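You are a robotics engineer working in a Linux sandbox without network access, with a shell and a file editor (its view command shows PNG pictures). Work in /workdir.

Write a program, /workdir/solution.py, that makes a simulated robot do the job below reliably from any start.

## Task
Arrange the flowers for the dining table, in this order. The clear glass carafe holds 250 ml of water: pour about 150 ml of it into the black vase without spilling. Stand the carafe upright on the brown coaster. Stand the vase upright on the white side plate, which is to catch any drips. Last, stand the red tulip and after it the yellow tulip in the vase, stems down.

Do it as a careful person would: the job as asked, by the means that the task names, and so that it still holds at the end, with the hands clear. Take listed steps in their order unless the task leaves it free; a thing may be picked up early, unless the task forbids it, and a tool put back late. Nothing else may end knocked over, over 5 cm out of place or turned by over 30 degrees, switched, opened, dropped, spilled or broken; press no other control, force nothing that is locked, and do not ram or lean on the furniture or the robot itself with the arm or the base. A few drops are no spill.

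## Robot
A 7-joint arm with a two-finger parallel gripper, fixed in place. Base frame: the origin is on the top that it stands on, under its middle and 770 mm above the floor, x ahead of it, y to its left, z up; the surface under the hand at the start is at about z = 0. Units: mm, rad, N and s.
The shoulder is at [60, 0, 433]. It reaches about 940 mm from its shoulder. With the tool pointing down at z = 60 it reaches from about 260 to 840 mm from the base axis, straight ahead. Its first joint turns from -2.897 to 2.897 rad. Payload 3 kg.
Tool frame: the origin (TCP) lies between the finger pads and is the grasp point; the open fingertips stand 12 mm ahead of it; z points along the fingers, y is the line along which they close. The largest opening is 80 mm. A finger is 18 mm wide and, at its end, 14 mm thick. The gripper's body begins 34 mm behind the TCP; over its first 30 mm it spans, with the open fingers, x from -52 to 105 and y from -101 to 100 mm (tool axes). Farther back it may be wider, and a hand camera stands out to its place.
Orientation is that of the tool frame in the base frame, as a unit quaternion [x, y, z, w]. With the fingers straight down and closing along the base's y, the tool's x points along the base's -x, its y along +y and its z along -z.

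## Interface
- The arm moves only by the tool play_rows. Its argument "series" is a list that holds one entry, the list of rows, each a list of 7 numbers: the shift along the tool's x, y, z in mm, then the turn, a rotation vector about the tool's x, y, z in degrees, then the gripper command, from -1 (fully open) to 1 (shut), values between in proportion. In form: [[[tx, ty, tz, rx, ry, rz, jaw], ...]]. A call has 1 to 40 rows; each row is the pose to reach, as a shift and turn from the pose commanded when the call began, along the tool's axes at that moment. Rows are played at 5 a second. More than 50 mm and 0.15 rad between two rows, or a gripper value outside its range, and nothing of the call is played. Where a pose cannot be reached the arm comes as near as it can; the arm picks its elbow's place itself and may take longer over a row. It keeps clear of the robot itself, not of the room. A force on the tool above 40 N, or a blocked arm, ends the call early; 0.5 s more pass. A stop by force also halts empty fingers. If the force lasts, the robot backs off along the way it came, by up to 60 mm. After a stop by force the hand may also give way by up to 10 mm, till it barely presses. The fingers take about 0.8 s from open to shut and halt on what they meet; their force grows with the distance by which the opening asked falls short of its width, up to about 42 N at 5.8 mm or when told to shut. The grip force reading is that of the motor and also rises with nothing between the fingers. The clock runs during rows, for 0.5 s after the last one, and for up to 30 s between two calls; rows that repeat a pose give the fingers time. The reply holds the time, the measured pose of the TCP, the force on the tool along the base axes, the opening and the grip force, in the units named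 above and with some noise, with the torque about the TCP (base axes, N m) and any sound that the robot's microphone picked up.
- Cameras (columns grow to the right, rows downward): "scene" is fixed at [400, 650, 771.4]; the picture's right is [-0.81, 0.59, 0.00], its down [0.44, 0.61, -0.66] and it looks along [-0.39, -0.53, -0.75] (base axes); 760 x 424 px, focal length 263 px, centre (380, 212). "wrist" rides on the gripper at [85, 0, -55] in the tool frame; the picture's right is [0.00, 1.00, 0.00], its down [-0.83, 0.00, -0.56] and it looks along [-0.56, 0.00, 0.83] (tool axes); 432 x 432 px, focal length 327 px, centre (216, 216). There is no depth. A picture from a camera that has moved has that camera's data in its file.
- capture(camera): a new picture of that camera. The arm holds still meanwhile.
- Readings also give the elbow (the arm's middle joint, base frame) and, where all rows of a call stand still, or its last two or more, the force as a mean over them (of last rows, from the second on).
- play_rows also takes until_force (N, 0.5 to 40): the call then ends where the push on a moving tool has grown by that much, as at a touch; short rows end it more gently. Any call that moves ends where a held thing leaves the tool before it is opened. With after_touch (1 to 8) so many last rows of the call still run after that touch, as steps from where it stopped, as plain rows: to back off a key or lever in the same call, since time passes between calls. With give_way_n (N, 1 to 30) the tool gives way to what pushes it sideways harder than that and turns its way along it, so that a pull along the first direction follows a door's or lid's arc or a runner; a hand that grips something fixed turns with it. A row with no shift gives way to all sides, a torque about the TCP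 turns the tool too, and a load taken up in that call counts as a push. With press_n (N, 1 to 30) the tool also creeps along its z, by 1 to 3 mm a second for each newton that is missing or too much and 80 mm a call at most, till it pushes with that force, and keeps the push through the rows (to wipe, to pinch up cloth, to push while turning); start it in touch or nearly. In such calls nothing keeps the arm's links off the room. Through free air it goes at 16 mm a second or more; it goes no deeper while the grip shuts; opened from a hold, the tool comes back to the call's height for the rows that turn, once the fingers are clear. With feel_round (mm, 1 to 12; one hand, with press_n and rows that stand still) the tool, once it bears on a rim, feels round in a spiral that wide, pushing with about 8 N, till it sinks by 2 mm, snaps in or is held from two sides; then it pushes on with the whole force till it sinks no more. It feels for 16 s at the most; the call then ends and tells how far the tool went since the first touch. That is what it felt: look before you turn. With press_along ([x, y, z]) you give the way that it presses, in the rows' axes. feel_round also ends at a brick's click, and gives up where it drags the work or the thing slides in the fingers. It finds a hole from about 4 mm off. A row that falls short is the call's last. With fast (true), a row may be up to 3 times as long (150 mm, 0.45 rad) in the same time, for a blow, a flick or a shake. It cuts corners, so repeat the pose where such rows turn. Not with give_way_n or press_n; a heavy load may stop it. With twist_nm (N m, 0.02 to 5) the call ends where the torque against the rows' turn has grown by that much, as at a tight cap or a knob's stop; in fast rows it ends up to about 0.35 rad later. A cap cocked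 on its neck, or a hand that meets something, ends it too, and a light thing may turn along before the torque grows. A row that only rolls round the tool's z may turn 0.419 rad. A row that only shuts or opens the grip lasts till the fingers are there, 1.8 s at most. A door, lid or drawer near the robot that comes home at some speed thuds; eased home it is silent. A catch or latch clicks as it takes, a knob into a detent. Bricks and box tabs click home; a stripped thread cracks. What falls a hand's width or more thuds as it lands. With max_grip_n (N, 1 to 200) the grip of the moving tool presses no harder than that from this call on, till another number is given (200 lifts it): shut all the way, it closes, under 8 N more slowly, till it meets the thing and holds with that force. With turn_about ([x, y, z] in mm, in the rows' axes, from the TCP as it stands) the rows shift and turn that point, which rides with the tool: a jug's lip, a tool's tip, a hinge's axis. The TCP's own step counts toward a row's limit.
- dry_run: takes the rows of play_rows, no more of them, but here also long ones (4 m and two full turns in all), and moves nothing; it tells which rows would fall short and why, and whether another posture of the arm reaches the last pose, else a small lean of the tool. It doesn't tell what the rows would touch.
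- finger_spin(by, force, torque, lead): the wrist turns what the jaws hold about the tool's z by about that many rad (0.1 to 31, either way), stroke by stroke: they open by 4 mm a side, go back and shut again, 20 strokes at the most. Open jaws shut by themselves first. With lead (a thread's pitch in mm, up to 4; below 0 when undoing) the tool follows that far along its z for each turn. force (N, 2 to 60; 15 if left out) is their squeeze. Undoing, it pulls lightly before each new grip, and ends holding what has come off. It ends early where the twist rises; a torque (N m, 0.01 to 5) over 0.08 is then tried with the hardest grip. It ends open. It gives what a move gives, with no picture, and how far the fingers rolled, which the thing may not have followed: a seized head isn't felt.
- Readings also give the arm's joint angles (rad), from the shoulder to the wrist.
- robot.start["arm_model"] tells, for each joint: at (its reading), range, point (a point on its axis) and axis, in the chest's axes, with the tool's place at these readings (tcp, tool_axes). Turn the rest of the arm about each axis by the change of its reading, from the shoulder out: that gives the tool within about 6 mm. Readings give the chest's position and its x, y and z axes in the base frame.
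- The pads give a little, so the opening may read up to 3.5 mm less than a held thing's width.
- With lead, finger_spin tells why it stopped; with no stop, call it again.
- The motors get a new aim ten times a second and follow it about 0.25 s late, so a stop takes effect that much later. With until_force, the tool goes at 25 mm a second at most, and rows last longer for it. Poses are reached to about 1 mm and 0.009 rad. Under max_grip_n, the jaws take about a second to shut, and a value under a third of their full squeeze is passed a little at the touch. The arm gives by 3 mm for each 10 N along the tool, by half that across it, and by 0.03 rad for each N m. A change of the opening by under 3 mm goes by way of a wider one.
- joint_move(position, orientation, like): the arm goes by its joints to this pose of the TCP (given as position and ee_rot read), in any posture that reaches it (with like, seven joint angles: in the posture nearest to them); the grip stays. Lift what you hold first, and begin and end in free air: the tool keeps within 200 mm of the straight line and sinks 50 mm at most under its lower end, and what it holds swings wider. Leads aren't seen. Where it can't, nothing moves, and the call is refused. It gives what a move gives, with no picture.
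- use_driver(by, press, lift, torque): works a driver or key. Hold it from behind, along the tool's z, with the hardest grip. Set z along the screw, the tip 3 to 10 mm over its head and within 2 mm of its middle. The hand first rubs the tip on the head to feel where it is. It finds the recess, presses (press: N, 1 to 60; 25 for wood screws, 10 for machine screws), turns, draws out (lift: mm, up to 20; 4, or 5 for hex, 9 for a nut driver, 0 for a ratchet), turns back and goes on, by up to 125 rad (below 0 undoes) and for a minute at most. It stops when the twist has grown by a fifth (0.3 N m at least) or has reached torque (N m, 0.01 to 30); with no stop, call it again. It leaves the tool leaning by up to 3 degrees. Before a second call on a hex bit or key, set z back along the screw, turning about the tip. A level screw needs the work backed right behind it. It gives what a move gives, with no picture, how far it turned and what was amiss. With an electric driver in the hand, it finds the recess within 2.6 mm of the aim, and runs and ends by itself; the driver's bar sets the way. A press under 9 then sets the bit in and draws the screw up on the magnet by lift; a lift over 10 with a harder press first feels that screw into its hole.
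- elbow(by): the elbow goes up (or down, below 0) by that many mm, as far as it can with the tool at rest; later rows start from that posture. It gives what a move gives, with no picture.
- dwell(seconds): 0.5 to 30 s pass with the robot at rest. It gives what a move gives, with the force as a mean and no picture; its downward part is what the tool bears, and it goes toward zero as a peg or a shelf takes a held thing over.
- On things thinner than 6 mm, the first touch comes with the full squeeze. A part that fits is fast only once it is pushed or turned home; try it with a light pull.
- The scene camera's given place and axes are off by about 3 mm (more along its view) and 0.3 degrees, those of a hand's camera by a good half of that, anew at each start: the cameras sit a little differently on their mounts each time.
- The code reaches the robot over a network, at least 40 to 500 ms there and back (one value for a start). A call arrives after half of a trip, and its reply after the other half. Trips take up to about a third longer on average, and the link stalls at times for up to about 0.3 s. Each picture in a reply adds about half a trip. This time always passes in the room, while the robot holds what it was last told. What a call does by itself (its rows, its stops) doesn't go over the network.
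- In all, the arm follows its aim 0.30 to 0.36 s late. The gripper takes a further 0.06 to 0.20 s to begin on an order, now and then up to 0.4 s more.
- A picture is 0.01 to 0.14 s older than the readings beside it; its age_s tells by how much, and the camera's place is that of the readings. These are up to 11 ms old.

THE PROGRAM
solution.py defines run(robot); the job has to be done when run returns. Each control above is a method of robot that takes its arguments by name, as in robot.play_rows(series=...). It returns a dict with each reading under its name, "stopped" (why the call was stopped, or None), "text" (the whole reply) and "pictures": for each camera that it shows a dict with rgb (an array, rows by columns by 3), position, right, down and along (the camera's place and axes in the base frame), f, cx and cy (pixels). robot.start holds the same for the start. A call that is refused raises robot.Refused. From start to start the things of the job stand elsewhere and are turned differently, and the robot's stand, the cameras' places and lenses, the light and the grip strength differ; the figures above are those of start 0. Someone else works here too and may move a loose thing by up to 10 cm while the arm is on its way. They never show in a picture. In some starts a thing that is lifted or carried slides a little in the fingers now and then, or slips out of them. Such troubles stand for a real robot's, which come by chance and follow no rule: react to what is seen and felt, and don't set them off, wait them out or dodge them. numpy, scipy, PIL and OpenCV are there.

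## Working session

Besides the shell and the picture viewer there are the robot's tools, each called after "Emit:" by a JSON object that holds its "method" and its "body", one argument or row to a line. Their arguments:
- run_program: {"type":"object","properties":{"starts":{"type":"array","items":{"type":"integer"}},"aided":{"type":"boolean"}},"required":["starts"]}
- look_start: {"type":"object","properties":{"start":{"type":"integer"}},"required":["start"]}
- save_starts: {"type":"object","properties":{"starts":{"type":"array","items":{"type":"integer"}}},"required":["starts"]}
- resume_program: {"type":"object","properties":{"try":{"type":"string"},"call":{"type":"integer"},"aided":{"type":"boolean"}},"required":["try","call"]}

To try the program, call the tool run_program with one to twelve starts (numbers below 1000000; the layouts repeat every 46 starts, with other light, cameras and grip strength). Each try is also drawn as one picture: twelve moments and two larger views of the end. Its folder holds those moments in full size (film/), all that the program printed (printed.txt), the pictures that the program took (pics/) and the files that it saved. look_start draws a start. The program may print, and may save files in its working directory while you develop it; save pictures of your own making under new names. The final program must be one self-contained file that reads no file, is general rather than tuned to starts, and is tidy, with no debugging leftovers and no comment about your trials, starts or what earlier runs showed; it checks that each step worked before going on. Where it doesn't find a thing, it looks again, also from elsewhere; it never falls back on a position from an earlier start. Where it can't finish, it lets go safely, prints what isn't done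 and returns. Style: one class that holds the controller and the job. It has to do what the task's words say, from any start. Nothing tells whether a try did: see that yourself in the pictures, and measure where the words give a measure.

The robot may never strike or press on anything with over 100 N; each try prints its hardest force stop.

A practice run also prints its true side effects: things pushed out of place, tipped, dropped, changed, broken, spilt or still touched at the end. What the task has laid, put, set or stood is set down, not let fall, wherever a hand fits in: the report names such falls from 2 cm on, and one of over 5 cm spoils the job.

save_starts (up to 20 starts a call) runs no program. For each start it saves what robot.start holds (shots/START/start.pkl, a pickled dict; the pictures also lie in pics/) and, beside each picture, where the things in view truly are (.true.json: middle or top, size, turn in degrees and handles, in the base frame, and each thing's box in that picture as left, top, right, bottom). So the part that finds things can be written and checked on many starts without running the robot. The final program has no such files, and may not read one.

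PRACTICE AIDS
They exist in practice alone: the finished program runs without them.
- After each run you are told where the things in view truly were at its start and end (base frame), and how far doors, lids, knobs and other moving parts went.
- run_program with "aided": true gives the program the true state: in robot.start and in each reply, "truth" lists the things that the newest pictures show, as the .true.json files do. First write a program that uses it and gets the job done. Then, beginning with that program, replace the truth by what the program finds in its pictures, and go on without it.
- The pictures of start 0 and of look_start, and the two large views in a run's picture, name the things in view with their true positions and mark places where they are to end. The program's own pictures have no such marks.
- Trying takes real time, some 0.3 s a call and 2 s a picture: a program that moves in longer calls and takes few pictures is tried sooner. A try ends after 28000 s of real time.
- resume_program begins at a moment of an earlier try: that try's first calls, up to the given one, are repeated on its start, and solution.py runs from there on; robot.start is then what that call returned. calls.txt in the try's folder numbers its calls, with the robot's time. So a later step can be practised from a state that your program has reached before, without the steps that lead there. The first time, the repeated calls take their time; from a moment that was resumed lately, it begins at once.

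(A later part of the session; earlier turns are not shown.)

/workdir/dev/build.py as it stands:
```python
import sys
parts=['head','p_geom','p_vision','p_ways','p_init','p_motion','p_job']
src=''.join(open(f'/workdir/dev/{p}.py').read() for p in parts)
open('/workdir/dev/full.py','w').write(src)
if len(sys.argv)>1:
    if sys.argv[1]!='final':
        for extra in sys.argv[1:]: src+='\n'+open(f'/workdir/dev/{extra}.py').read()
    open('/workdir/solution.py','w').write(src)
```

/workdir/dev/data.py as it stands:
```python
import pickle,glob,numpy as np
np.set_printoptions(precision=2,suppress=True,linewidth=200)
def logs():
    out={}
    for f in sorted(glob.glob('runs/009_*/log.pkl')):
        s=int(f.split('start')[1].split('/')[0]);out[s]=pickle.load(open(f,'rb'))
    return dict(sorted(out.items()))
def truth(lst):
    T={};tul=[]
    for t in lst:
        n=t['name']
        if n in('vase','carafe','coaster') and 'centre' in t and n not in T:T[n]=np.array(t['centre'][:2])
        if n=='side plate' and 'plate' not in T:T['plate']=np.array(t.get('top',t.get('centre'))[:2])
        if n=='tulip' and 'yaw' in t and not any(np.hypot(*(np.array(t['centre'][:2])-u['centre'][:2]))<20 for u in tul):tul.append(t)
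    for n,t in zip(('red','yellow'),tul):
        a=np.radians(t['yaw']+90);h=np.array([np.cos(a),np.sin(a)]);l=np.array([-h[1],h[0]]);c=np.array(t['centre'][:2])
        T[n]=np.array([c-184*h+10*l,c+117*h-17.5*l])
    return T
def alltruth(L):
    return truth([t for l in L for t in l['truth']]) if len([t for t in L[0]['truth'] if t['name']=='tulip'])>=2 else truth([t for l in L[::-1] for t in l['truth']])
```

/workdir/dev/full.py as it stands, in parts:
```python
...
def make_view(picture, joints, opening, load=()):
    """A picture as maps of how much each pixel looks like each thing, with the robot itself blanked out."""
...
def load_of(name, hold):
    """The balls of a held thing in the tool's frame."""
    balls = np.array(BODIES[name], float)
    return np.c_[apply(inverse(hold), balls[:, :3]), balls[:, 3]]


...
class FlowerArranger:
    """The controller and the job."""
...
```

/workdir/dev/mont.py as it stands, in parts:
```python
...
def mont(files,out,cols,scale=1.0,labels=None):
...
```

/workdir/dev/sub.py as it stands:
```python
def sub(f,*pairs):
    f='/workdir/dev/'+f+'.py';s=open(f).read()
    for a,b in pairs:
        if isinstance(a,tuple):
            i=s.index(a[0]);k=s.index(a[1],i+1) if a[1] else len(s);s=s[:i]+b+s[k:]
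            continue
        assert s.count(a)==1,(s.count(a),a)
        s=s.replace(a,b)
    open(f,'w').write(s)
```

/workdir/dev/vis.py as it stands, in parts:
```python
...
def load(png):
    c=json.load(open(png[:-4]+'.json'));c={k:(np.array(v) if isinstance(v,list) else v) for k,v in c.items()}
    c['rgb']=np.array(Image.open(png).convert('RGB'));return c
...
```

```bash
cd /workdir
cat > dev/trace.py <<'EOF'

def run(robot):
    import pickle,sys,traceback,time
    np.set_printoptions(precision=1,suppress=True,linewidth=250)
    log=[];state={'n':0,'truth':{}}
    def chain():
        f=sys._getframe(2);out=[]
        while f and f.f_code.co_name!='run':
            if f.f_code.co_name not in('call','<lambda>','<listcomp>','look'):out.append(f.f_code.co_name)
            f=f.f_back
        return '/'.join(out[::-1][-3:])
    def brief(tr):
        out='';k=0;seen=set()
        for t in tr or []:
            n=t['name'];c=t.get('centre',t.get('top'))
            if c is None or (n,tuple(c)) in seen:continue
            seen.add((n,tuple(c)))
            if n=='tulip':k+=1;n+=str(k)
            elif any(m==n for m,cc in seen if cc!=tuple(c)):continue
            v=(*c,t.get('tilt',0))
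            if state['truth'].get(n)!=v:out+=f" {n}({c[0]:.0f},{c[1]:.0f},{c[2]:.0f} t{t.get('tilt',0)})"
            state['truth'][n]=v
        return out
    class Proxy:
        Refused=robot.Refused;start=robot.start
        def __getattr__(s,name):
            def f(**k):
                r=getattr(robot,name)(**k);state['n']+=1;c=chain()
                if name=='capture':
                    log.append(dict(n=state['n'],tag=c,cam=k['camera'],pic=r['pictures'][k['camera']],q=job.joints,width=job.reading['gripper_width'],truth=r.get('truth'),held=dict(job.held) if job.held else None,places=dict(job.places),headings=dict(job.headings),tool=job.tool))
                    print(f"#{state['n']} PIC{len(log)-1} {k['camera']} {c}"+brief(r.get('truth')))
                else:
                    print(f"#{state['n']} t{r['clock']:.0f} {c} p{np.array(r['position'])} F{np.array(r.get('mean force',r['force']))} M{np.array(r['moment'])*100} w{r['gripper_width']}",(r['stopped'] or '')[:110],*[l for l in r['text'].splitlines() if 'sound' in l or 'heard' in l],brief(r.get('truth')))
                return r
            return f
    job=FlowerArranger(Proxy())
    loc=job.locate
    def locate(views,name,reach=130):
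        ok=loc(views,name,reach);print('  LOC',name,ok,job.places[name],f'{np.degrees(job.headings.get(name,0)):.0f}');return ok
    job.locate=locate
    try:job.run()
    except Exception:traceback.print_exc(file=sys.stdout)
    for l in log:l['pic']={k:v for k,v in l['pic'].items()}
    pickle.dump(log,open('log.pkl','wb'))
EOF
python3 dev/build.py trace
```

```text
(no output)
```

Emit:
{"method": "run_program", "body": {
  "starts": [1],
  "aided": true
}}

```text
start 1: the program ran to its end; ended at 343 s after 177 calls; force stops 0; side effects: none; picture: runs/010_start1/film.png
truly, at the start (base frame, mm): carafe middle [524.0, 348.0, 125.0], turned 5.0 degrees; vase middle [288.0, 292.0, 100.0], turned -114.0 degrees; coaster middle [345.0, 495.0, 3.0], turned 44.0 degrees; side plate top [47.0, 309.0, 6.0], turned -135.0 degrees; tulip middle [531.0, 90.0, 8.0], turned -90.0 degrees; tulip middle [531.0, -21.0, 9.0], turned -90.0 degrees
truly, at the end (base frame, mm): carafe middle [337.0, 483.0, 131.0], turned 55.0 degrees; vase middle [48.0, 307.0, 106.0], turned -144.0 degrees; coaster middle [346.0, 495.0, 3.0], turned 44.0 degrees; tulip middle [60.0, 288.0, 183.0], turned -7.0 degrees; tulip middle [531.0, -21.0, 9.0], turned -90.0 degrees
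 -0.4  0. ] M[ 0. -1. -2.] w6.0   tulip1(52,314,305 t1) side plate(47,309,10 t0)
#163 t329 put_in_vase/play p[ 68.9 268.  307.7] F[-0.9 -0.2 -0.5] M[1. 1. 1.] w6.0   tulip1(64,288,206 t12)
#164 t330 put_in_vase/lower/play p[ 69.5 269.2 303.4] F[ 0.3 -0.5  0.6] M[ 0. -2. -2.] w6.0   tulip1(65,289,202 t12)
#165 t332 put_in_vase/lower/play p[ 67.6 269.1 293.5] F[ 0.1 -0.8  0.6] M[ 0. -2.  1.] w6.0 stopped in row 8: the force on the tool changed by as much as was asked; the commanded pose now lies on the ro  tulip1(63,289,192 t12)
#166 PIC31 scene put_in_vase
#167 t334 put_in_vase/withdraw/set_opening p[ 67.6 269.1 293.4] F[-0.  -0.1  0.1] M[ 2.  0. -1.] w39.9   tulip1(60,288,183 t24)
#168 t337 put_in_vase/withdraw/play p[ 14.3 359.5 359.1] F[ 0.6  0.6 -0.2] M[ 0.  1. -1.] w39.9  
#169 t339 look_at/go_to_best/travel p[ 44.7 375.  567.9] F[0.  0.2 0.4] M[0. 0. 0.] w39.9  
#170 PIC32 wrist put_in_vase/find_in_vase/look_at side plate(47,309,6 t0)
#171 PIC33 scene put_in_vase/find_in_vase
#172 t341 look_at/go_to_best/travel p[151.4 349.1 554.5] F[-0.3  0.8 -0.3] M[-1. -1.  2.] w39.9  
#173 PIC34 wrist put_in_vase/find_in_vase/look_at
#174 PIC35 scene put_in_vase/find_in_vase
#175 t343 look_at/go_to_best/travel p[ 41.3 447.5 540.8] F[ 0.  -0.2  0.9] M[ 2. -1.  4.] w39.9  
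#176 PIC36 wrist put_in_vase/find_in_vase/look_at
#177 PIC37 scene put_in_vase/find_in_vase
  LOC vase True [ 48.3 302.9   6. ] 0
trying to stand the red tulip in the vase: the red tulip can't be seen in the vase
Traceback (most recent call last):
  File "solution.py", line 1266, in run
    try:job.run()
        ~~~~~~~^^
  File "solution.py", line 1213, in run
    step()
    ~~~~^^
  File "solution.py", line 1209, in <lambda>
    steps += [(f"stand the {name} in the vase", lambda name=name: self.put_in_vase(name)) for name in TULIPS]
                                                                  ~~~~~~~~~~~~~~~~^^^^^^
  File "solution.py", line 1176, in put_in_vase
    if not self.held and not insertable(self.plan_pick(name)):
                                        ~~~~~~~~~~~~~~^^^^^^
  File "solution.py", line 901, in plan_pick
    choices = [((yaw, hold), approach(name, self.frame_of(name, yaw) @ hold)[0], cost)
                                            ~~~~~~~~~~~~~^^^^^^^^^^^
  File "solution.py", line 896, in frame_of
    return lying(self.places[name], self.headings[name]) if name in TULIPS else upright(self.places[name], yaw)
                 ~~~~~~~~~~~^^^^^^
KeyError: 'red tulip'
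```

```bash
cd /workdir && grep -v "travel p\|balance/weigh" runs/010_start1/printed.txt | cut -c1-190 | head -130
```

```text
#3 PIC0 wrist survey
#4 PIC1 scene survey
#6 PIC2 wrist survey
#8 PIC3 wrist survey
#10 PIC4 wrist survey
#12 PIC5 wrist survey
#13 PIC6 scene survey
  LOC vase True [287.6 290.9   0. ] 0
  LOC plate True [ 46.4 307.6   0. ] 0
  LOC coaster True [343.7 493.7   0. ] 0
  LOC carafe True [523.5 347.4   0. ] 0
  LOC red tulip True [652.4  73.1   0. ] 355
  LOC yellow tulip True [651.4 -36.8   0. ] 355
#18 PIC7 wrist water_vase/find/look_at
  LOC carafe True [523.1 347.4   0. ] 0
#20 PIC8 wrist water_vase/find/look_at
  LOC coaster True [344.9 494.6   0. ] 0
#22 PIC9 wrist water_vase/find/look_at
  LOC vase True [287.4 290.9   0. ] 0
#24 t33 water_vase/pick_up/set_opening p[584.  241.8 315. ] F[0.  0.2 0.3] M[ 1.  1. -2.] w80.0  
#25 PIC10 scene water_vase/pick_up/watch
#26 PIC11 wrist water_vase/pick_up
  LOC carafe True [515.1 367.4   0. ] 0
#28 t38 water_vase/pick_up/set_opening p[576.3 261.3 314.7] F[-0.1 -0.  -0.1] M[ 1. -4.  1.] w80.0  
#29 PIC12 scene water_vase/pick_up/watch
#30 PIC13 wrist water_vase/pick_up
  LOC carafe True [523.1 348.9   0. ] 0
#31 t41 pick_up/reach_in/play p[564.5 272.7 196. ] F[-0.5 -0.1  0.1] M[ 1.  3. -4.] w80.0  
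#32 t42 reach_in/settle/play p[568.2 273.6 195. ] F[-0.3 -0.3  0.4] M[ 0. -1. -3.] w80.0  
#33 t43 reach_in/settle/play p[567.1 273.8 194.8] F[0.  0.1 0. ] M[0. 1. 3.] w80.0  
#34 PIC14 wrist water_vase/pick_up/reach_in
#35 t49 pick_up/reach_in/play p[522.8 348.4 194.4] F[-0.1  0.5  0.4] M[ 3.  1. -3.] w80.0  
#36 t50 water_vase/pick_up/set_opening p[523.4 348.8 194.8] F[0.8 0.5 0.1] M[-5.  4.  2.] w55.9  
#37 t52 water_vase/pick_up/play p[523.6 348.  219.8] F[ 0.   0.  -7.6] M[ 2. -1. -1.] w55.9   carafe(524,347,150 t0)
#44 t60 balance/settle/play p[525.6 342.5 219.6] F[ 0.   0.5 -6.5] M[-2. -1.  1.] w55.9   carafe(526,343,150 t1)
#45 PIC15 scene pour/carry/watch
#46 t64 pour/carry/play p[364.1 444.3 288.8] F[ 0.1  0.3 -8. ] M[ 0. -1.  0.] w55.9   carafe(363,445,219 t2)
#47 PIC16 scene pour/carry/watch
#54 t72 balance/settle/play p[365.  446.3 288.7] F[ 0.4 -0.2 -7.3] M[ 1. -2.  2.] w55.8   carafe(364,446,219 t1)
#55 t77 pour/tip_to/play p[338.9 385.2 287.8] F[ 0.9  0.3 -7.3] M[-75.  31.   3.] w55.8   carafe(364,448,272 t77)
#56 t98 water_vase/pour/weigh p[338.9 385.2 287.8] F[-0.1  0.  -7.6] M[-78.  29.   0.] w55.8  
#57 t100 pour/tip_to/play p[325.3 352.6 287.1] F[-0.1  0.1 -8.2] M[-73.  32.   1.] w55.8   carafe(351,417,282 t85)
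#58 t102 pour/tip_to/play p[325.5 350.8 287.6] F[-0.9  0.4 -7.3] M[-75.  31.   0.] w55.8   carafe(352,416,285 t88)
#59 t105 water_vase/pour/weigh p[325.5 350.8 287.6] F[-0.1 -0.  -7.6] M[-76.  30.   4.] w55.8  
#60 t109 pour/weigh_out/weigh p[325.5 350.8 287.6] F[ 0.  -0.  -7.7] M[-75.  35.  -2.] w55.8  
tilt 88.58095216370174 -15.290519877675878
#61 t110 pour/tip_to/play p[325.  350.  288.7] F[ 0.  -0.6 -6.5] M[-75.  27.  -4.] w55.8   carafe(351,415,288 t89)
#62 t114 water_vase/pour/weigh p[325.1 349.9 288.4] F[-0.2 -0.  -7.5] M[-73.  29.   1.] w55.8   carafe(351,415,288 t90)
#63 t118 pour/weigh_out/weigh p[325.  349.9 288.4] F[-0.  -0.1 -7.3] M[-73.  27.   2.] w55.8  
tilt 90.53764614123442 29.56167176350663
#64 t119 pour/tip_to/play p[324.  349.  288.3] F[ 0.7 -0.7 -6.9] M[-71.  28.   0.] w55.8   carafe(350,414,290 t91)
#65 t123 water_vase/pour/weigh p[324.  349.  288.3] F[-0.   0.1 -7. ] M[-65.  26.  -3.] w55.8  
#66 t126 pour/weigh_out/weigh p[323.9 349.  288.3] F[ 0.1 -0.  -6.8] M[-66.  26.  -1.] w55.8  
tilt 92.44551024411818 74.41386340468905
#67 t128 pour/tip_to/play p[323.9 347.3 288.4] F[-0.4  0.  -6.7] M[-61.  25.  -1.] w55.8   carafe(350,413,292 t93)
#68 t132 water_vase/pour/weigh p[323.9 347.3 288.3] F[ 0.   0.1 -6.6] M[-65.  26.   0.] w55.8  
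#69 t135 pour/weigh_out/weigh p[323.9 347.3 288.3] F[-0.1 -0.  -6.5] M[-63.  27.   2.] w55.8  
tilt 94.0633100780763 113.14984709480117
#70 t137 pour/tip_to/play p[323.7 347.5 287.2] F[-0.9  0.1 -6.5] M[-64.  22.  -3.] w55.8   carafe(349,412,291 t93)
#71 t140 water_vase/pour/weigh p[323.8 347.4 287.2] F[-0.   0.  -6.1] M[-59.  22.   0.] w55.8   carafe(350,412,291 t93)
#72 t149 pour/weigh_out/weigh p[323.8 347.4 287.2] F[-0.  -0.  -6.2] M[-61.  26.  -2.] w55.8  
tilt 94.42332014843625 137.61467889908255
#73 t150 pour/tip_to/play p[323.8 345.5 287.9] F[-0.1 -0.4 -6.8] M[-60.  26.   0.] w55.8   carafe(350,410,293 t94)
#74 t154 water_vase/pour/weigh p[323.8 345.5 287.8] F[-0.1  0.1 -6.4] M[-63.  22.  -1.] w55.7  
#75 t162 pour/weigh_out/weigh p[323.8 345.5 287.9] F[ 0.   0.  -6.2] M[-57.  25.  -1.] w55.7  
tilt 94.87531525412422 138.63404689092758
#76 t164 pour/tip_to/play p[323.1 346.3 287.8] F[ 0.4  0.4 -6.5] M[-64.  25.  -1.] w55.7   carafe(349,411,293 t94)
#77 t167 water_vase/pour/weigh p[323.1 346.2 287.8] F[ 0.1 -0.1 -6. ] M[-58.  22.  -1.] w55.7  
#78 t176 pour/weigh_out/weigh p[323.1 346.3 287.8] F[ 0.1  0.  -6. ] M[-62.  25.  -4.] w55.7  
tilt 95.39184779984427 156.98267074413866
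#79 t178 pour/tip_to/play p[340.1 383.3 287.9] F[-0.3 -0.2 -5.4] M[-62.  25.   5.] w55.7   carafe(366,447,273 t77)
#80 t199 pour/weigh_out/weigh p[340.1 383.3 287.7] F[ 0. -0. -6.] M[-59.  25.  -4.] w55.7   carafe(366,447,272 t77)
#81 t204 pour/tip_to/play p[362.9 443.9 288. ] F[-0.1 -0.5 -6.1] M[ 0. -3. -2.] w55.1   carafe(363,444,218 t1)
poured 163 ml
#82 PIC17 scene stand_on/carry/watch
#83 t206 stand_on/carry/play p[346.6 494.7 231.2] F[-0.1  0.3 -5.2] M[ 2. -4.  2.] w55.4   carafe(345,494,161 t2)
#84 PIC18 scene stand_on/carry/watch
#91 t214 balance/settle/play p[346.  490.5 231. ] F[ 0.1  0.  -5.3] M[-1. -3.  3.] w55.4   carafe(345,492,160 t2)
#92 t216 stand_on/settle/play p[347.5 492.3 229.8] F[ 0.2  0.2 -5.9] M[ 1. -5.  2.] w55.4   carafe(346,494,159 t2)
#93 t217 stand_on/settle/play p[346.9 494.5 231.9] F[-0.8  0.1 -5.9] M[0. 0. 3.] w55.4   carafe(346,496,161 t2)
#94 t218 stand_on/lower/play p[346.4 494.8 211.4] F[-0.2 -0.3 -5.9] M[-1. -2.  0.] w55.4   carafe(345,496,141 t2)
#95 t221 stand_on/lower/play p[345.6 494.1 203. ] F[-0.6 -0.3 -4.9] M[ 2. -6. -3.] w55.4 stopped in row 8: the force on the tool changed by as much as was asked; the commanded pose now lies 
#96 t222 stand_on/hand_over_weight/weigh p[345.6 494.1 203. ] F[-0.1 -0.  -4.5] M[-4. -6.  2.] w55.4  
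#97 t223 stand_on/hand_over_weight/play p[345.6 494.2 202.8] F[ 0.1 -0.4 -1.3] M[-7. -9.  1.] w55.4  
#98 t224 stand_on/hand_over_weight/weigh p[345.6 494.1 202.7] F[-0.3  0.3 -1. ] M[-10. -10.   3.] w55.4  
#99 t226 stand_on/hand_over_weight/play p[346.  493.9 202.6] F[-0.7  0.8  2.4] M[ -9. -10.   2.] w55.4   carafe(345,495,132 t2)
#100 t227 stand_on/hand_over_weight/weigh p[346.1 493.8 202.6] F[-0.9  0.4  2.6] M[-10. -13.  -2.] w55.4   coaster(346,495,3 t0)
#101 t230 stand_on/withdraw/set_opening p[346.2 493.4 202.9] F[-0.1 -0.2 -0.8] M[0. 1. 1.] w80.2   carafe(337,483,131 t0)
#102 t233 stand_on/withdraw/play p[443.1 454.  245.6] F[ 0.6 -0.6  0.1] M[ 0. -4. -3.] w80.2  
#104 PIC19 wrist stand_on/find/look_at
  LOC carafe True [336.2 483.7   6. ] 0
#106 PIC20 wrist move_to_mat/find/look_at
  LOC plate True [ 46.2 309.2   0. ] 0
#108 t243 move_to_mat/pick_up/set_opening p[262.4 334.1 275.3] F[0.  0.2 0.1] M[ 1. -1.  2.] w39.9  
#109 PIC21 scene move_to_mat/pick_up/watch
#110 PIC22 wrist move_to_mat/pick_up
  LOC vase True [287.7 291.5   0. ] 0
#111 t245 pick_up/reach_in/play p[262.5 335.  225.8] F[-0.1  0.3  0.1] M[2. 3. 3.] w39.9  
#112 t248 pick_up/reach_in/play p[268.4 325.2 186.5] F[ 0.1  0.7 -0.2] M[4. 1. 1.] w39.9  
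#113 t250 move_to_mat/pick_up/set_opening p[268.2 325.4 186.4] F[-0.5  0.7  0. ] M[33. 24.  6.] w8.5  
#114 t252 move_to_mat/pick_up/play p[268.2 326.9 212.7] F[ 0.5 -0.3 -9.3] M[34. 16.  1.] w7.7   vase(289,290,127 t2)
#121 t259 balance/settle/play p[269.6 322.3 213.3] F[-0.1 -0.8 -9.2] M[31. 21.  3.] w7.7   vase(290,287,127 t1)
#122 PIC23 scene stand_on/carry/watch
#123 t263 stand_on/carry/play p[ 45.8 347.8 223.5] F[ 0.5 -0.3 -9. ] M[42.  6. -6.] w7.7   vase(46,308,137 t1)
#124 PIC24 scene stand_on/carry/watch side plate(47,309,10 t0)
#131 t271 balance/settle/play p[ 45.1 348.3 223.6] F[-0.1  0.1 -9.7] M[34.  0. -2.] w7.7  
#132 t272 stand_on/settle/play p[ 45.8 348.9 223. ] F[ 0.  -0.1 -9.6] M[40.  0.  2.] w7.7   vase(47,308,136 t1)
#133 t274 stand_on/lower/play p[ 44.8 350.  202.3] F[-0.5 -0.3 -9.4] M[36.  6. -1.] w7.7   vase(46,310,116 t1)
#134 t276 stand_on/lower/play p[ 45.9 348.7 193.6] F[-0.5  0.4 -9.4] M[36.  0. -5.] w7.7 stopped in row 8: the force on the tool changed by as much as was asked; the commanded pose now lies 
#135 t277 stand_on/hand_over_weight/weigh p[ 45.9 348.9 193.8] F[ 0.   0.2 -9.5] M[41.  3.  1.] w7.7  
#136 t278 stand_on/hand_over_weight/play p[ 46.5 349.4 193.3] F[ 0.2 -0.3 -4. ] M[24. 16. -2.] w7.7   vase(47,309,107 t1)
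#137 t280 stand_on/hand_over_weight/weigh p[ 46.6 349.4 193.3] F[-0.5 -0.8 -3.2] M[25. 16.  1.] w7.7  
#138 t281 stand_on/hand_over_weight/play p[ 46.2 349.2 193.4] F[ 0.4  0.3 -3.8] M[32. 11. -1.] w7.7  
#139 t282 stand_on/hand_over_weight/weigh p[ 46.1 349.2 193.4] F[ 0.2 -0.1 -3.1] M[27.  9. -1.] w7.7  
#140 t284 stand_on/hand_over_weight/play p[ 46.3 349.8 193.3] F[-0.7 -1.1  4. ] M[20. 15.  1.] w7.7  
#141 t285 stand_on/hand_over_weight/weigh p[ 46.3 349.8 193.3] F[ 0.7 -0.9  3.3] M[25. 16.  5.] w7.7  
#142 t287 stand_on/withdraw/set_opening p[ 46.2 349.3 193.3] F[-0.2 -0.2 -1.2] M[ 1. -1. -2.] w40.0   vase(48,307,106 t0)
#143 t290 stand_on/withdraw/play p[ 44.5 358.8 287.6] F[-0.5  0.1 -0.3] M[-2.  0.  1.] w40.0  
#145 PIC25 wrist stand_on/find/look_at side plate(47,309,6 t0)
  LOC vase True [ 47.3 305.9   6. ] 0
#149 t302 put_in_vase/pick_up/set_opening p[656.1  73.  177.7] F[ 0.  -0.2  0.2] M[-1. -2.  0.] w25.2  
#150 PIC26 scene put_in_vase/pick_up/watch
#151 PIC27 wrist put_in_vase/pick_up
  LOC red tulip True [650.   72.7   0. ] 355
#152 t304 pick_up/reach_in/play p[630.2  74.9  60.7] F[-0.2 -0.8 -0.3] M[4. 0. 0.] w25.2  
#153 t308 pick_up/reach_in/play p[632.7  73.1  14.2] F[ 0.2  0.4 -0.1] M[ 3. -2.  2.] w25.2  
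#154 t309 put_in_vase/pick_up/set_opening p[632.7  73.1  14.3] F[ 0.3  0.1 -0.1] M[1. 3. 0.] w6.0   tulip1(531,88,8 t88)
#155 t311 put_in_vase/pick_up/play p[632.2  73.   40.5] F[-0.6 -1.  -0.2] M[-1.  2.  0.] w6.0   tulip1(530,88,34 t88)
#156 PIC28 wrist put_in_vase tulip1(530,88,35 t88)
#160 PIC29 wrist put_in_vase
```

View /workdir/runs/010_start1/film.png

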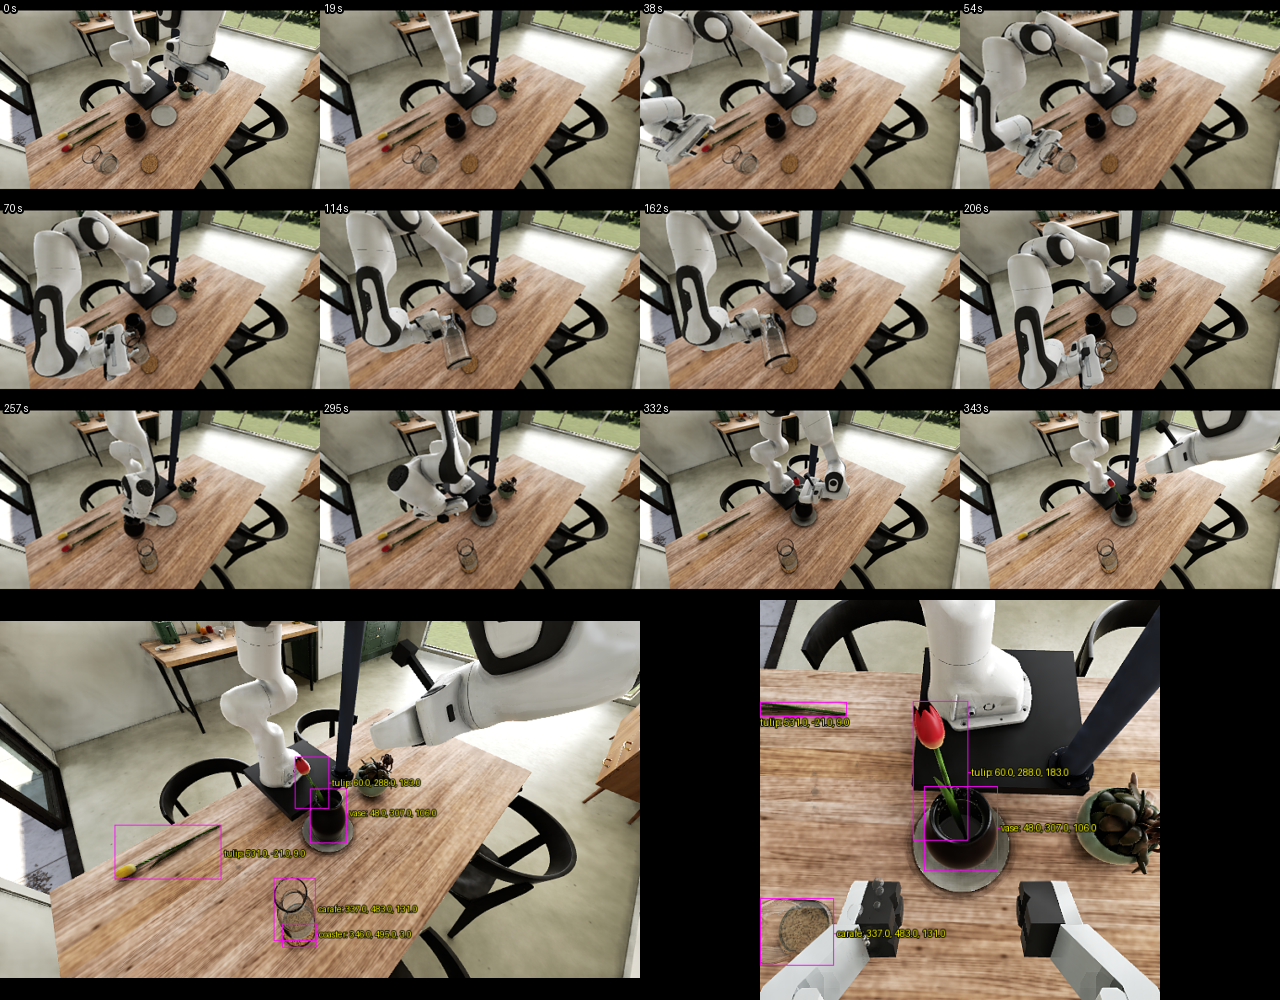

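```bash
cd /workdir && cat > dev/show.py <<'EOF'
import sys,pickle;sys.path.insert(0,'dev')
from full import *;from mont import mont
def view_of(l):
    return make_view(l['pic'],l['q'],l['width'],load_of(l['held']['name'],l['held']['hold']) if l['held'] else ())
if __name__=='__main__':
    L=pickle.load(open(f'runs/{sys.argv[1]}/log.pkl','rb'));ims=[];labs=[]
    for k in map(int,sys.argv[4:]):
        l=L[k];v=view_of(l);im=l['pic']['rgb'].copy()
        cs,_=cv2.findContours(np.uint8(v['hidden']),cv2.RETR_LIST,cv2.CHAIN_APPROX_NONE);cv2.drawContours(im,cs,-1,(0,128,255),1)
        ims.append(im);labs.append(f"{k} {l['tag']}")
    mont(ims,'dev/m.png',int(sys.argv[2]),float(sys.argv[3]),labs)
EOF
python3 dev/show.py 010_start1 4 1 11 13 14 22 27 28 29 32; sed -n '93,97p' runs/010_start1/calls.txt | cut -c1-150
```

```text
93 216.7 s play_rows
94 218.4 s play_rows
95 220.6 s play_rows
96 221.8 s dwell
97 223.1 s play_rows
```

View /workdir/dev/m.png

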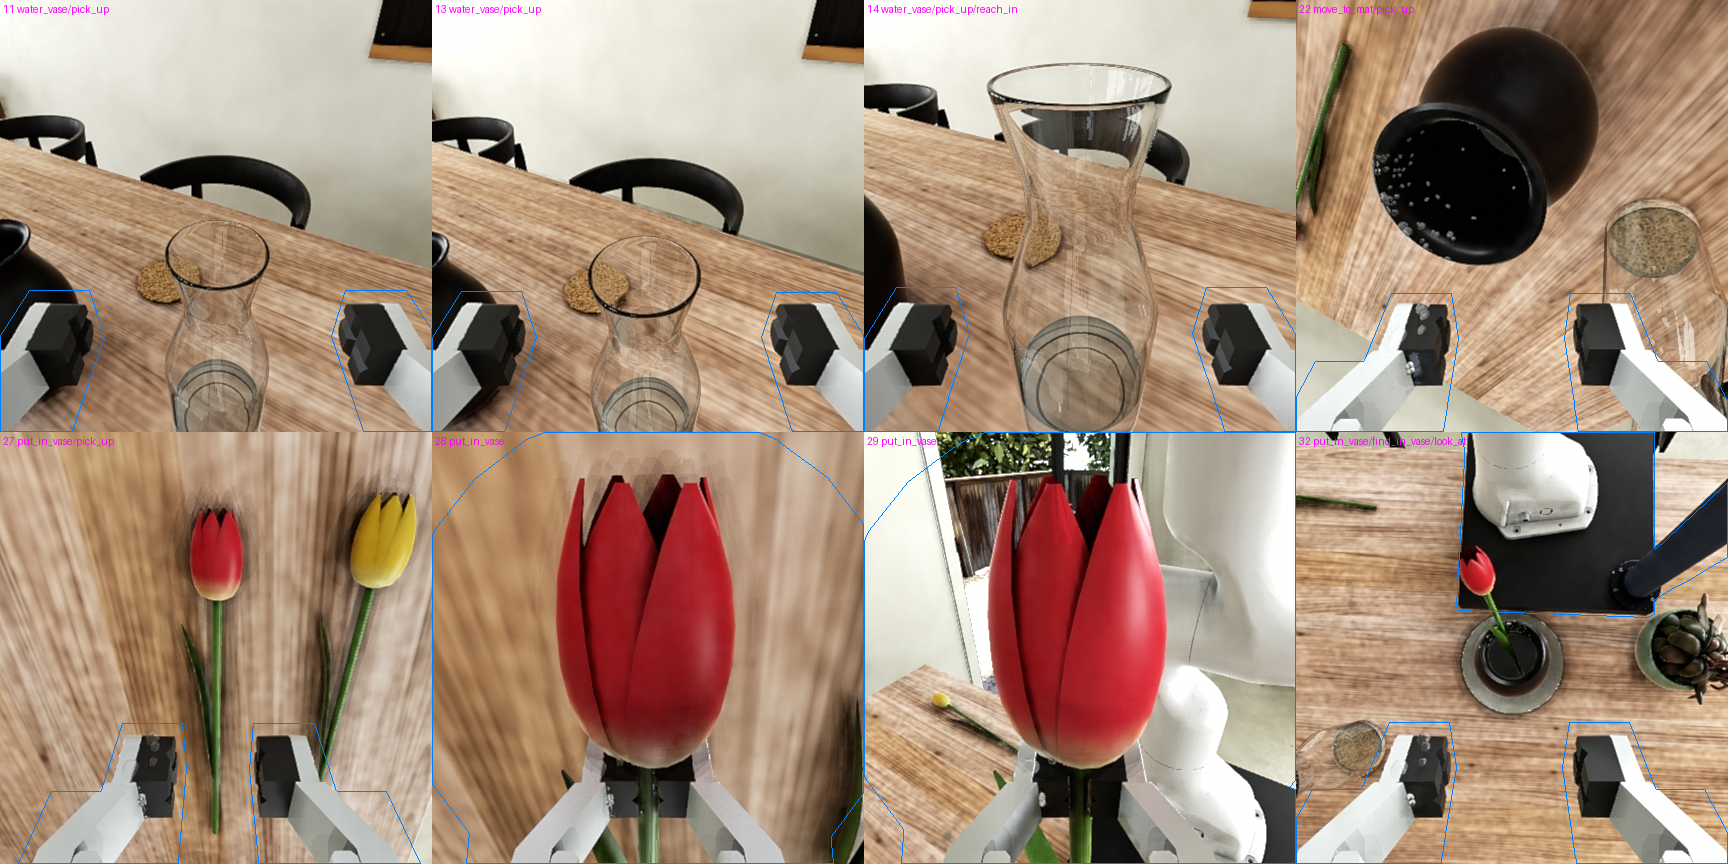

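```bash
cd /workdir && wc -l dev/*.py && cat dev/head.py dev/p_geom.py
```

```text
    53 dev/base.py
     8 dev/build.py
    20 dev/data.py
    26 dev/ev1.py
    21 dev/ev2.py
    87 dev/fake.py
  1224 dev/full.py
    13 dev/head.py
    31 dev/k2.py
    31 dev/kin.py
   214 dev/lib.py
    14 dev/mont.py
   189 dev/p_geom.py
    19 dev/p_init.py
   456 dev/p_job.py
   192 dev/p_motion.py
   250 dev/p_vision.py
   105 dev/p_ways.py
    11 dev/show.py
     9 dev/sub.py
    36 dev/t_collect.py
    44 dev/trace.py
    24 dev/vis.py
  3077 total
"""Pour water from a carafe into a vase, stand both on their mats, and put two tulips in the vase.

Lengths are in mm, angles in rad and forces in N, in the robot's base frame unless a name says otherwise.
"""
from collections import namedtuple

import cv2
import numpy as np
from scipy import ndimage
from scipy.spatial.transform import Rotation

# A foreseen course of the arm: its joints at both ends, its cost, and a label and the tool's poses for each stage.
Plan = namedtuple("Plan", "start end cost labels ways")
# ---------------------------------------------------------------- geometry

UP = np.array([0.0, 0.0, 1.0])
SHOULDER = np.array([60.0, 0.0, 433.0])
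LINK_OFFSETS = np.array([SHOULDER, [0, 0, 0], [0, 0, 0], [82.5, 0, 316], [-82.5, 0, 384], [0, 0, 0], [-88, 0, 207]])
JOINT_RANGE = np.array([[-2.862, 2.862], [-1.728, 1.728], [-2.862, 2.862], [0.47, 3.037],
                        [-2.862, 2.862], [-0.576, 3.124], [-3.648, 2.077]])


def unit(v):
    v = np.asarray(v, float)
    return v / np.linalg.norm(v, axis=-1, keepdims=True)


def level(yaw):
    """The level unit vector that points towards yaw."""
    return np.stack([np.cos(yaw), np.sin(yaw), np.zeros_like(yaw)], -1)


def yaw_of(v):
    return np.arctan2(v[..., 1], v[..., 0])


def wrap(angle):
    return (angle + np.pi) % (2 * np.pi) - np.pi


def at(xy, z):
    return np.array([xy[0], xy[1], z], float)


def turn(axis, angle):
    """Rotation matrices about the coordinate axis with that index."""
    angle = np.asarray(angle, float)
    i, j = (axis + 1) % 3, (axis + 2) % 3
    rot = np.zeros(angle.shape + (3, 3))
    rot[..., axis, axis] = 1
    rot[..., i, i] = rot[..., j, j] = np.cos(angle)
    rot[..., j, i] = np.sin(angle)
    rot[..., i, j] = -rot[..., j, i]
    return rot


def pose(position, rotation):
    position, rotation = np.asarray(position, float), np.asarray(rotation, float)
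    out = np.zeros(np.broadcast_shapes(position.shape[:-1], rotation.shape[:-2]) + (4, 4))
    out[..., :3, :3], out[..., :3, 3], out[..., 3, 3] = rotation, position, 1
    return out


def shifted(frame, shift):
    return pose(frame[..., :3, 3] + shift, frame[..., :3, :3])


def apply(frame, points):
    return np.asarray(points, float) @ frame[:3, :3].T + frame[:3, 3]


def facing(yaw, pitch=0.0, roll=0.0):
    """Tool axes that point towards yaw and down by pitch, camera on top, then rolled about that heading."""
    return turn(2, yaw) @ turn(0, roll) @ turn(1, pitch) @ np.array([[0, 0, 1], [0, -1, 0], [1, 0, 0.0]])


def between(frames, step=25.0, step_angle=0.1):
    """Poses along the straight lines through frames, without the first."""
    out = []
    for a, b in zip(frames, frames[1:]):
        spin = Rotation.from_matrix(a[:3, :3].T @ b[:3, :3]).as_rotvec()
        shift = b[:3, 3] - a[:3, 3]
        count = max(1, int(np.ceil(max(np.linalg.norm(shift) / step, np.linalg.norm(spin) / step_angle) - 1e-6)))
        share = np.arange(1, count + 1)[:, None] / count
        out.append(pose(a[:3, 3] + share * shift, a[:3, :3] @ Rotation.from_rotvec(share * spin).as_matrix()))
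    return np.concatenate(out)


# ---------------------------------------------------------------- the arm

def link_frames(q):
    """Axes and origins of the seven links; the last is the tool."""
    q = np.asarray(q, float)
    rot, origin = np.broadcast_to(np.eye(3), q.shape[:-1] + (3, 3)), np.zeros(q.shape[:-1] + (3,))
    rots, origins = [], []
    for i in range(7):
        origin = origin + rot @ LINK_OFFSETS[i]
        rot = rot @ turn(1 if i % 2 else 2, q[..., i])
        rots.append(rot)
        origins.append(origin)
    return np.stack(rots, -3), np.stack(origins, -2)


def tool_pose(q):
    rots, origins = link_frames(q)
    return pose(origins[..., 6, :], rots[..., 6, :, :])


def joint_room(q):
    return np.minimum(q - JOINT_RANGE[:, 0], JOINT_RANGE[:, 1] - q).min(-1)


def postures(frame, step=0.03):
    """All sets of joint angles that put the tool at frame, in closed form for a sweep of the last joint."""
    upper, fore = LINK_OFFSETS[3], LINK_OFFSETS[4]
    q7 = np.arange(*JOINT_RANGE[6], step)
    rot6 = frame[:3, :3] @ turn(2, -q7)
    wrist = frame[:3, 3] - rot6 @ LINK_OFFSETS[6] - SHOULDER
    dot, cross = upper @ fore, upper[0] * fore[2] - upper[2] * fore[0]
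    cos4 = ((wrist ** 2).sum(-1) - upper @ upper - fore @ fore) / (2 * np.hypot(dot, cross))
    q4 = np.arctan2(cross, dot) + np.arccos(np.clip(cos4, -1, 1))
    in4, in6 = turn(1, -q4) @ upper + fore, np.einsum("nji,nj->ni", rot6, wrist)
    sin5 = -in6[:, 1] / in4[:, 0]
    real = (abs(cos4) < 1) & (abs(sin5) < 1)
    q4, q7, rot6, in4, in6, sin5 = (x[real] for x in (q4, q7, rot6, in4, in6, sin5))
    found = []
    for q5 in (np.arcsin(sin5), wrap(np.pi - np.arcsin(sin5))):
        q6 = wrap(np.arctan2(in4[:, 0] * np.cos(q5), in4[:, 2]) - np.arctan2(in6[:, 0], in6[:, 2]) - 1) + 1
        rot3 = rot6 @ turn(1, -q6) @ turn(2, -q5) @ turn(1, -q4)
        for s in (1, -1):
            found.append(np.stack([np.arctan2(s * rot3[:, 1, 2], s * rot3[:, 0, 2]),
                                   s * np.arccos(np.clip(rot3[:, 2, 2], -1, 1)),
                                   np.arctan2(s * rot3[:, 2, 1], -s * rot3[:, 2, 0]), q4, q5, q6, q7], 1))
    found = np.concatenate(found)
    return found[joint_room(found) > 0]


def step_towards(q, frames):
    """One least-motion step of the joints towards the tool poses, as the controller takes it; also the miss."""
    rots, origins = link_frames(q)
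    axes = np.stack([rots[:, i, :, 1 if i % 2 else 2] for i in range(7)], 1)
    jac = np.concatenate([np.cross(axes, origins[:, 6:] - origins) / 300, axes], 2)
    spin = 0.5 * np.cross(rots[:, 6], frames[:, :3, :3], axis=1).sum(2)
    miss = np.concatenate([(frames[:, :3, 3] - origins[:, 6]) / 300, spin], 1)
    push = np.linalg.solve(jac.transpose(0, 2, 1) @ jac + 3e-4 * np.eye(6), miss[..., None])
    return q + np.clip((jac @ push)[..., 0], -0.4, 0.4), np.linalg.norm(miss, axis=1)


# The arm as balls: link, centre in that link's frame, radius.
ARM_BALLS = np.array(
    [(0, 0, -70, 0, 62), (0, 0, 0, -70, 62), (0, 0, 0, -140, 62),
     (1, 0, 70, 0, 62), (1, 0, 0, 0, 62), (1, 0, 15, 100, 60), (1, 0, 0, 175, 58),
     (2, 0, 0, 240, 58), (2, 45, 25, 280, 58), (2, 82, 55, 316, 58),
     (3, 0, -55, 0, 58), (3, -42, -25, 50, 58), (3, -82, 0, 100, 58),
     (4, 0, 0, -225, 56), (4, 0, 45, -180, 46), (4, 0, 82, -130, 34), (4, 0, 88, -75, 38), (4, 0, 78, 0, 54),
     (5, 0, 5, 0, 54), (5, -45, 0, -5, 48), (5, -88, 0, -35, 50), (5, -88, 0, 15, 50),
     (6, 0, 0, -140, 50), (6, 0, -55, -125, 34), (6, 0, 55, -125, 34), (6, 0, 0, -90, 36), (6, 50, 0, -82, 22)]
    + [(6, 0, y, z, 27) for y in (-78, -40, 40, 78) for z in (-60, -92)]
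    + [(6, 0, 0, -60, 27), (6, 85, 0, -57, 26)], float)
ELBOW_END = 13
FINGER_BALLS = np.array([(0, -50, -12, 22), (0, 50, -12, 22), (0, 0, -8, 20)], float)
# The robot's own stand: its plate (lowest and highest corner) and posts (x, y, radius, bottom, top).
STAND_PLATE = np.array([[-198.0, -131, 0], [150, 219, 101]])
STAND_POSTS = [(20, 0, 112, 100, 175), (45, 0, 85, 175, 250), (-165, 178, 30, 100, 1400)]
CAMERA_PLACE = np.array([85.0, 0, -55])
CAMERA_AXES = np.array([[0, -0.826, -0.564], [1, 0, 0], [0, -0.564, 0.826]])


def ball_centres(q, load=()):
    """Links, centres and radii of the balls of the arm, and of a load given as balls in the tool's frame."""
    balls = np.vstack([ARM_BALLS] + [np.r_[6, ball] for ball in load])
    link = balls[:, 0].astype(int)
    rots, origins = link_frames(q)
    centres = np.empty(np.shape(q)[:-1] + (len(balls), 3))
    for i in range(7):
        centres[..., link == i, :] = balls[link == i, 1:4] @ rots[..., i, :, :].swapaxes(-1, -2) + origins[..., i, None, :]
    return link, centres, balls[:, 4]


def gap_to_posts(centres, radii, posts):
    """For each posture, the least gap between its balls and upright cylinders."""
    gap = np.full(len(centres), np.inf)
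    for x, y, radius, bottom, top in posts:
        across = np.maximum(np.sqrt((centres[..., 0] - x) ** 2 + (centres[..., 1] - y) ** 2) - radius, 0)
        above = np.maximum(np.maximum(centres[..., 2] - top, bottom - centres[..., 2]), 0)
        gap = np.minimum(gap, (np.sqrt(across ** 2 + above ** 2) - radii).min(1))
    return gap


def gap_between(centres, radii, these, those):
    a, b = centres[:, these], centres[:, those]
    square = (a ** 2).sum(2)[:, :, None] + (b ** 2).sum(2)[:, None] - 2 * a @ b.transpose(0, 2, 1)
    return (np.sqrt(np.maximum(square, 0)) - radii[these, None] - radii[those]).min((1, 2))


def spread_out(q, merit, count, apart=0.5):
    """Indices of the best postures that differ from each other."""
    left, chosen = np.argsort(-merit), []
    while len(left) and len(chosen) < count:
        chosen.append(left[0])
        left = left[np.linalg.norm(q[left] - q[left[0]], axis=1) > apart]
    return np.array(chosen, int)
```

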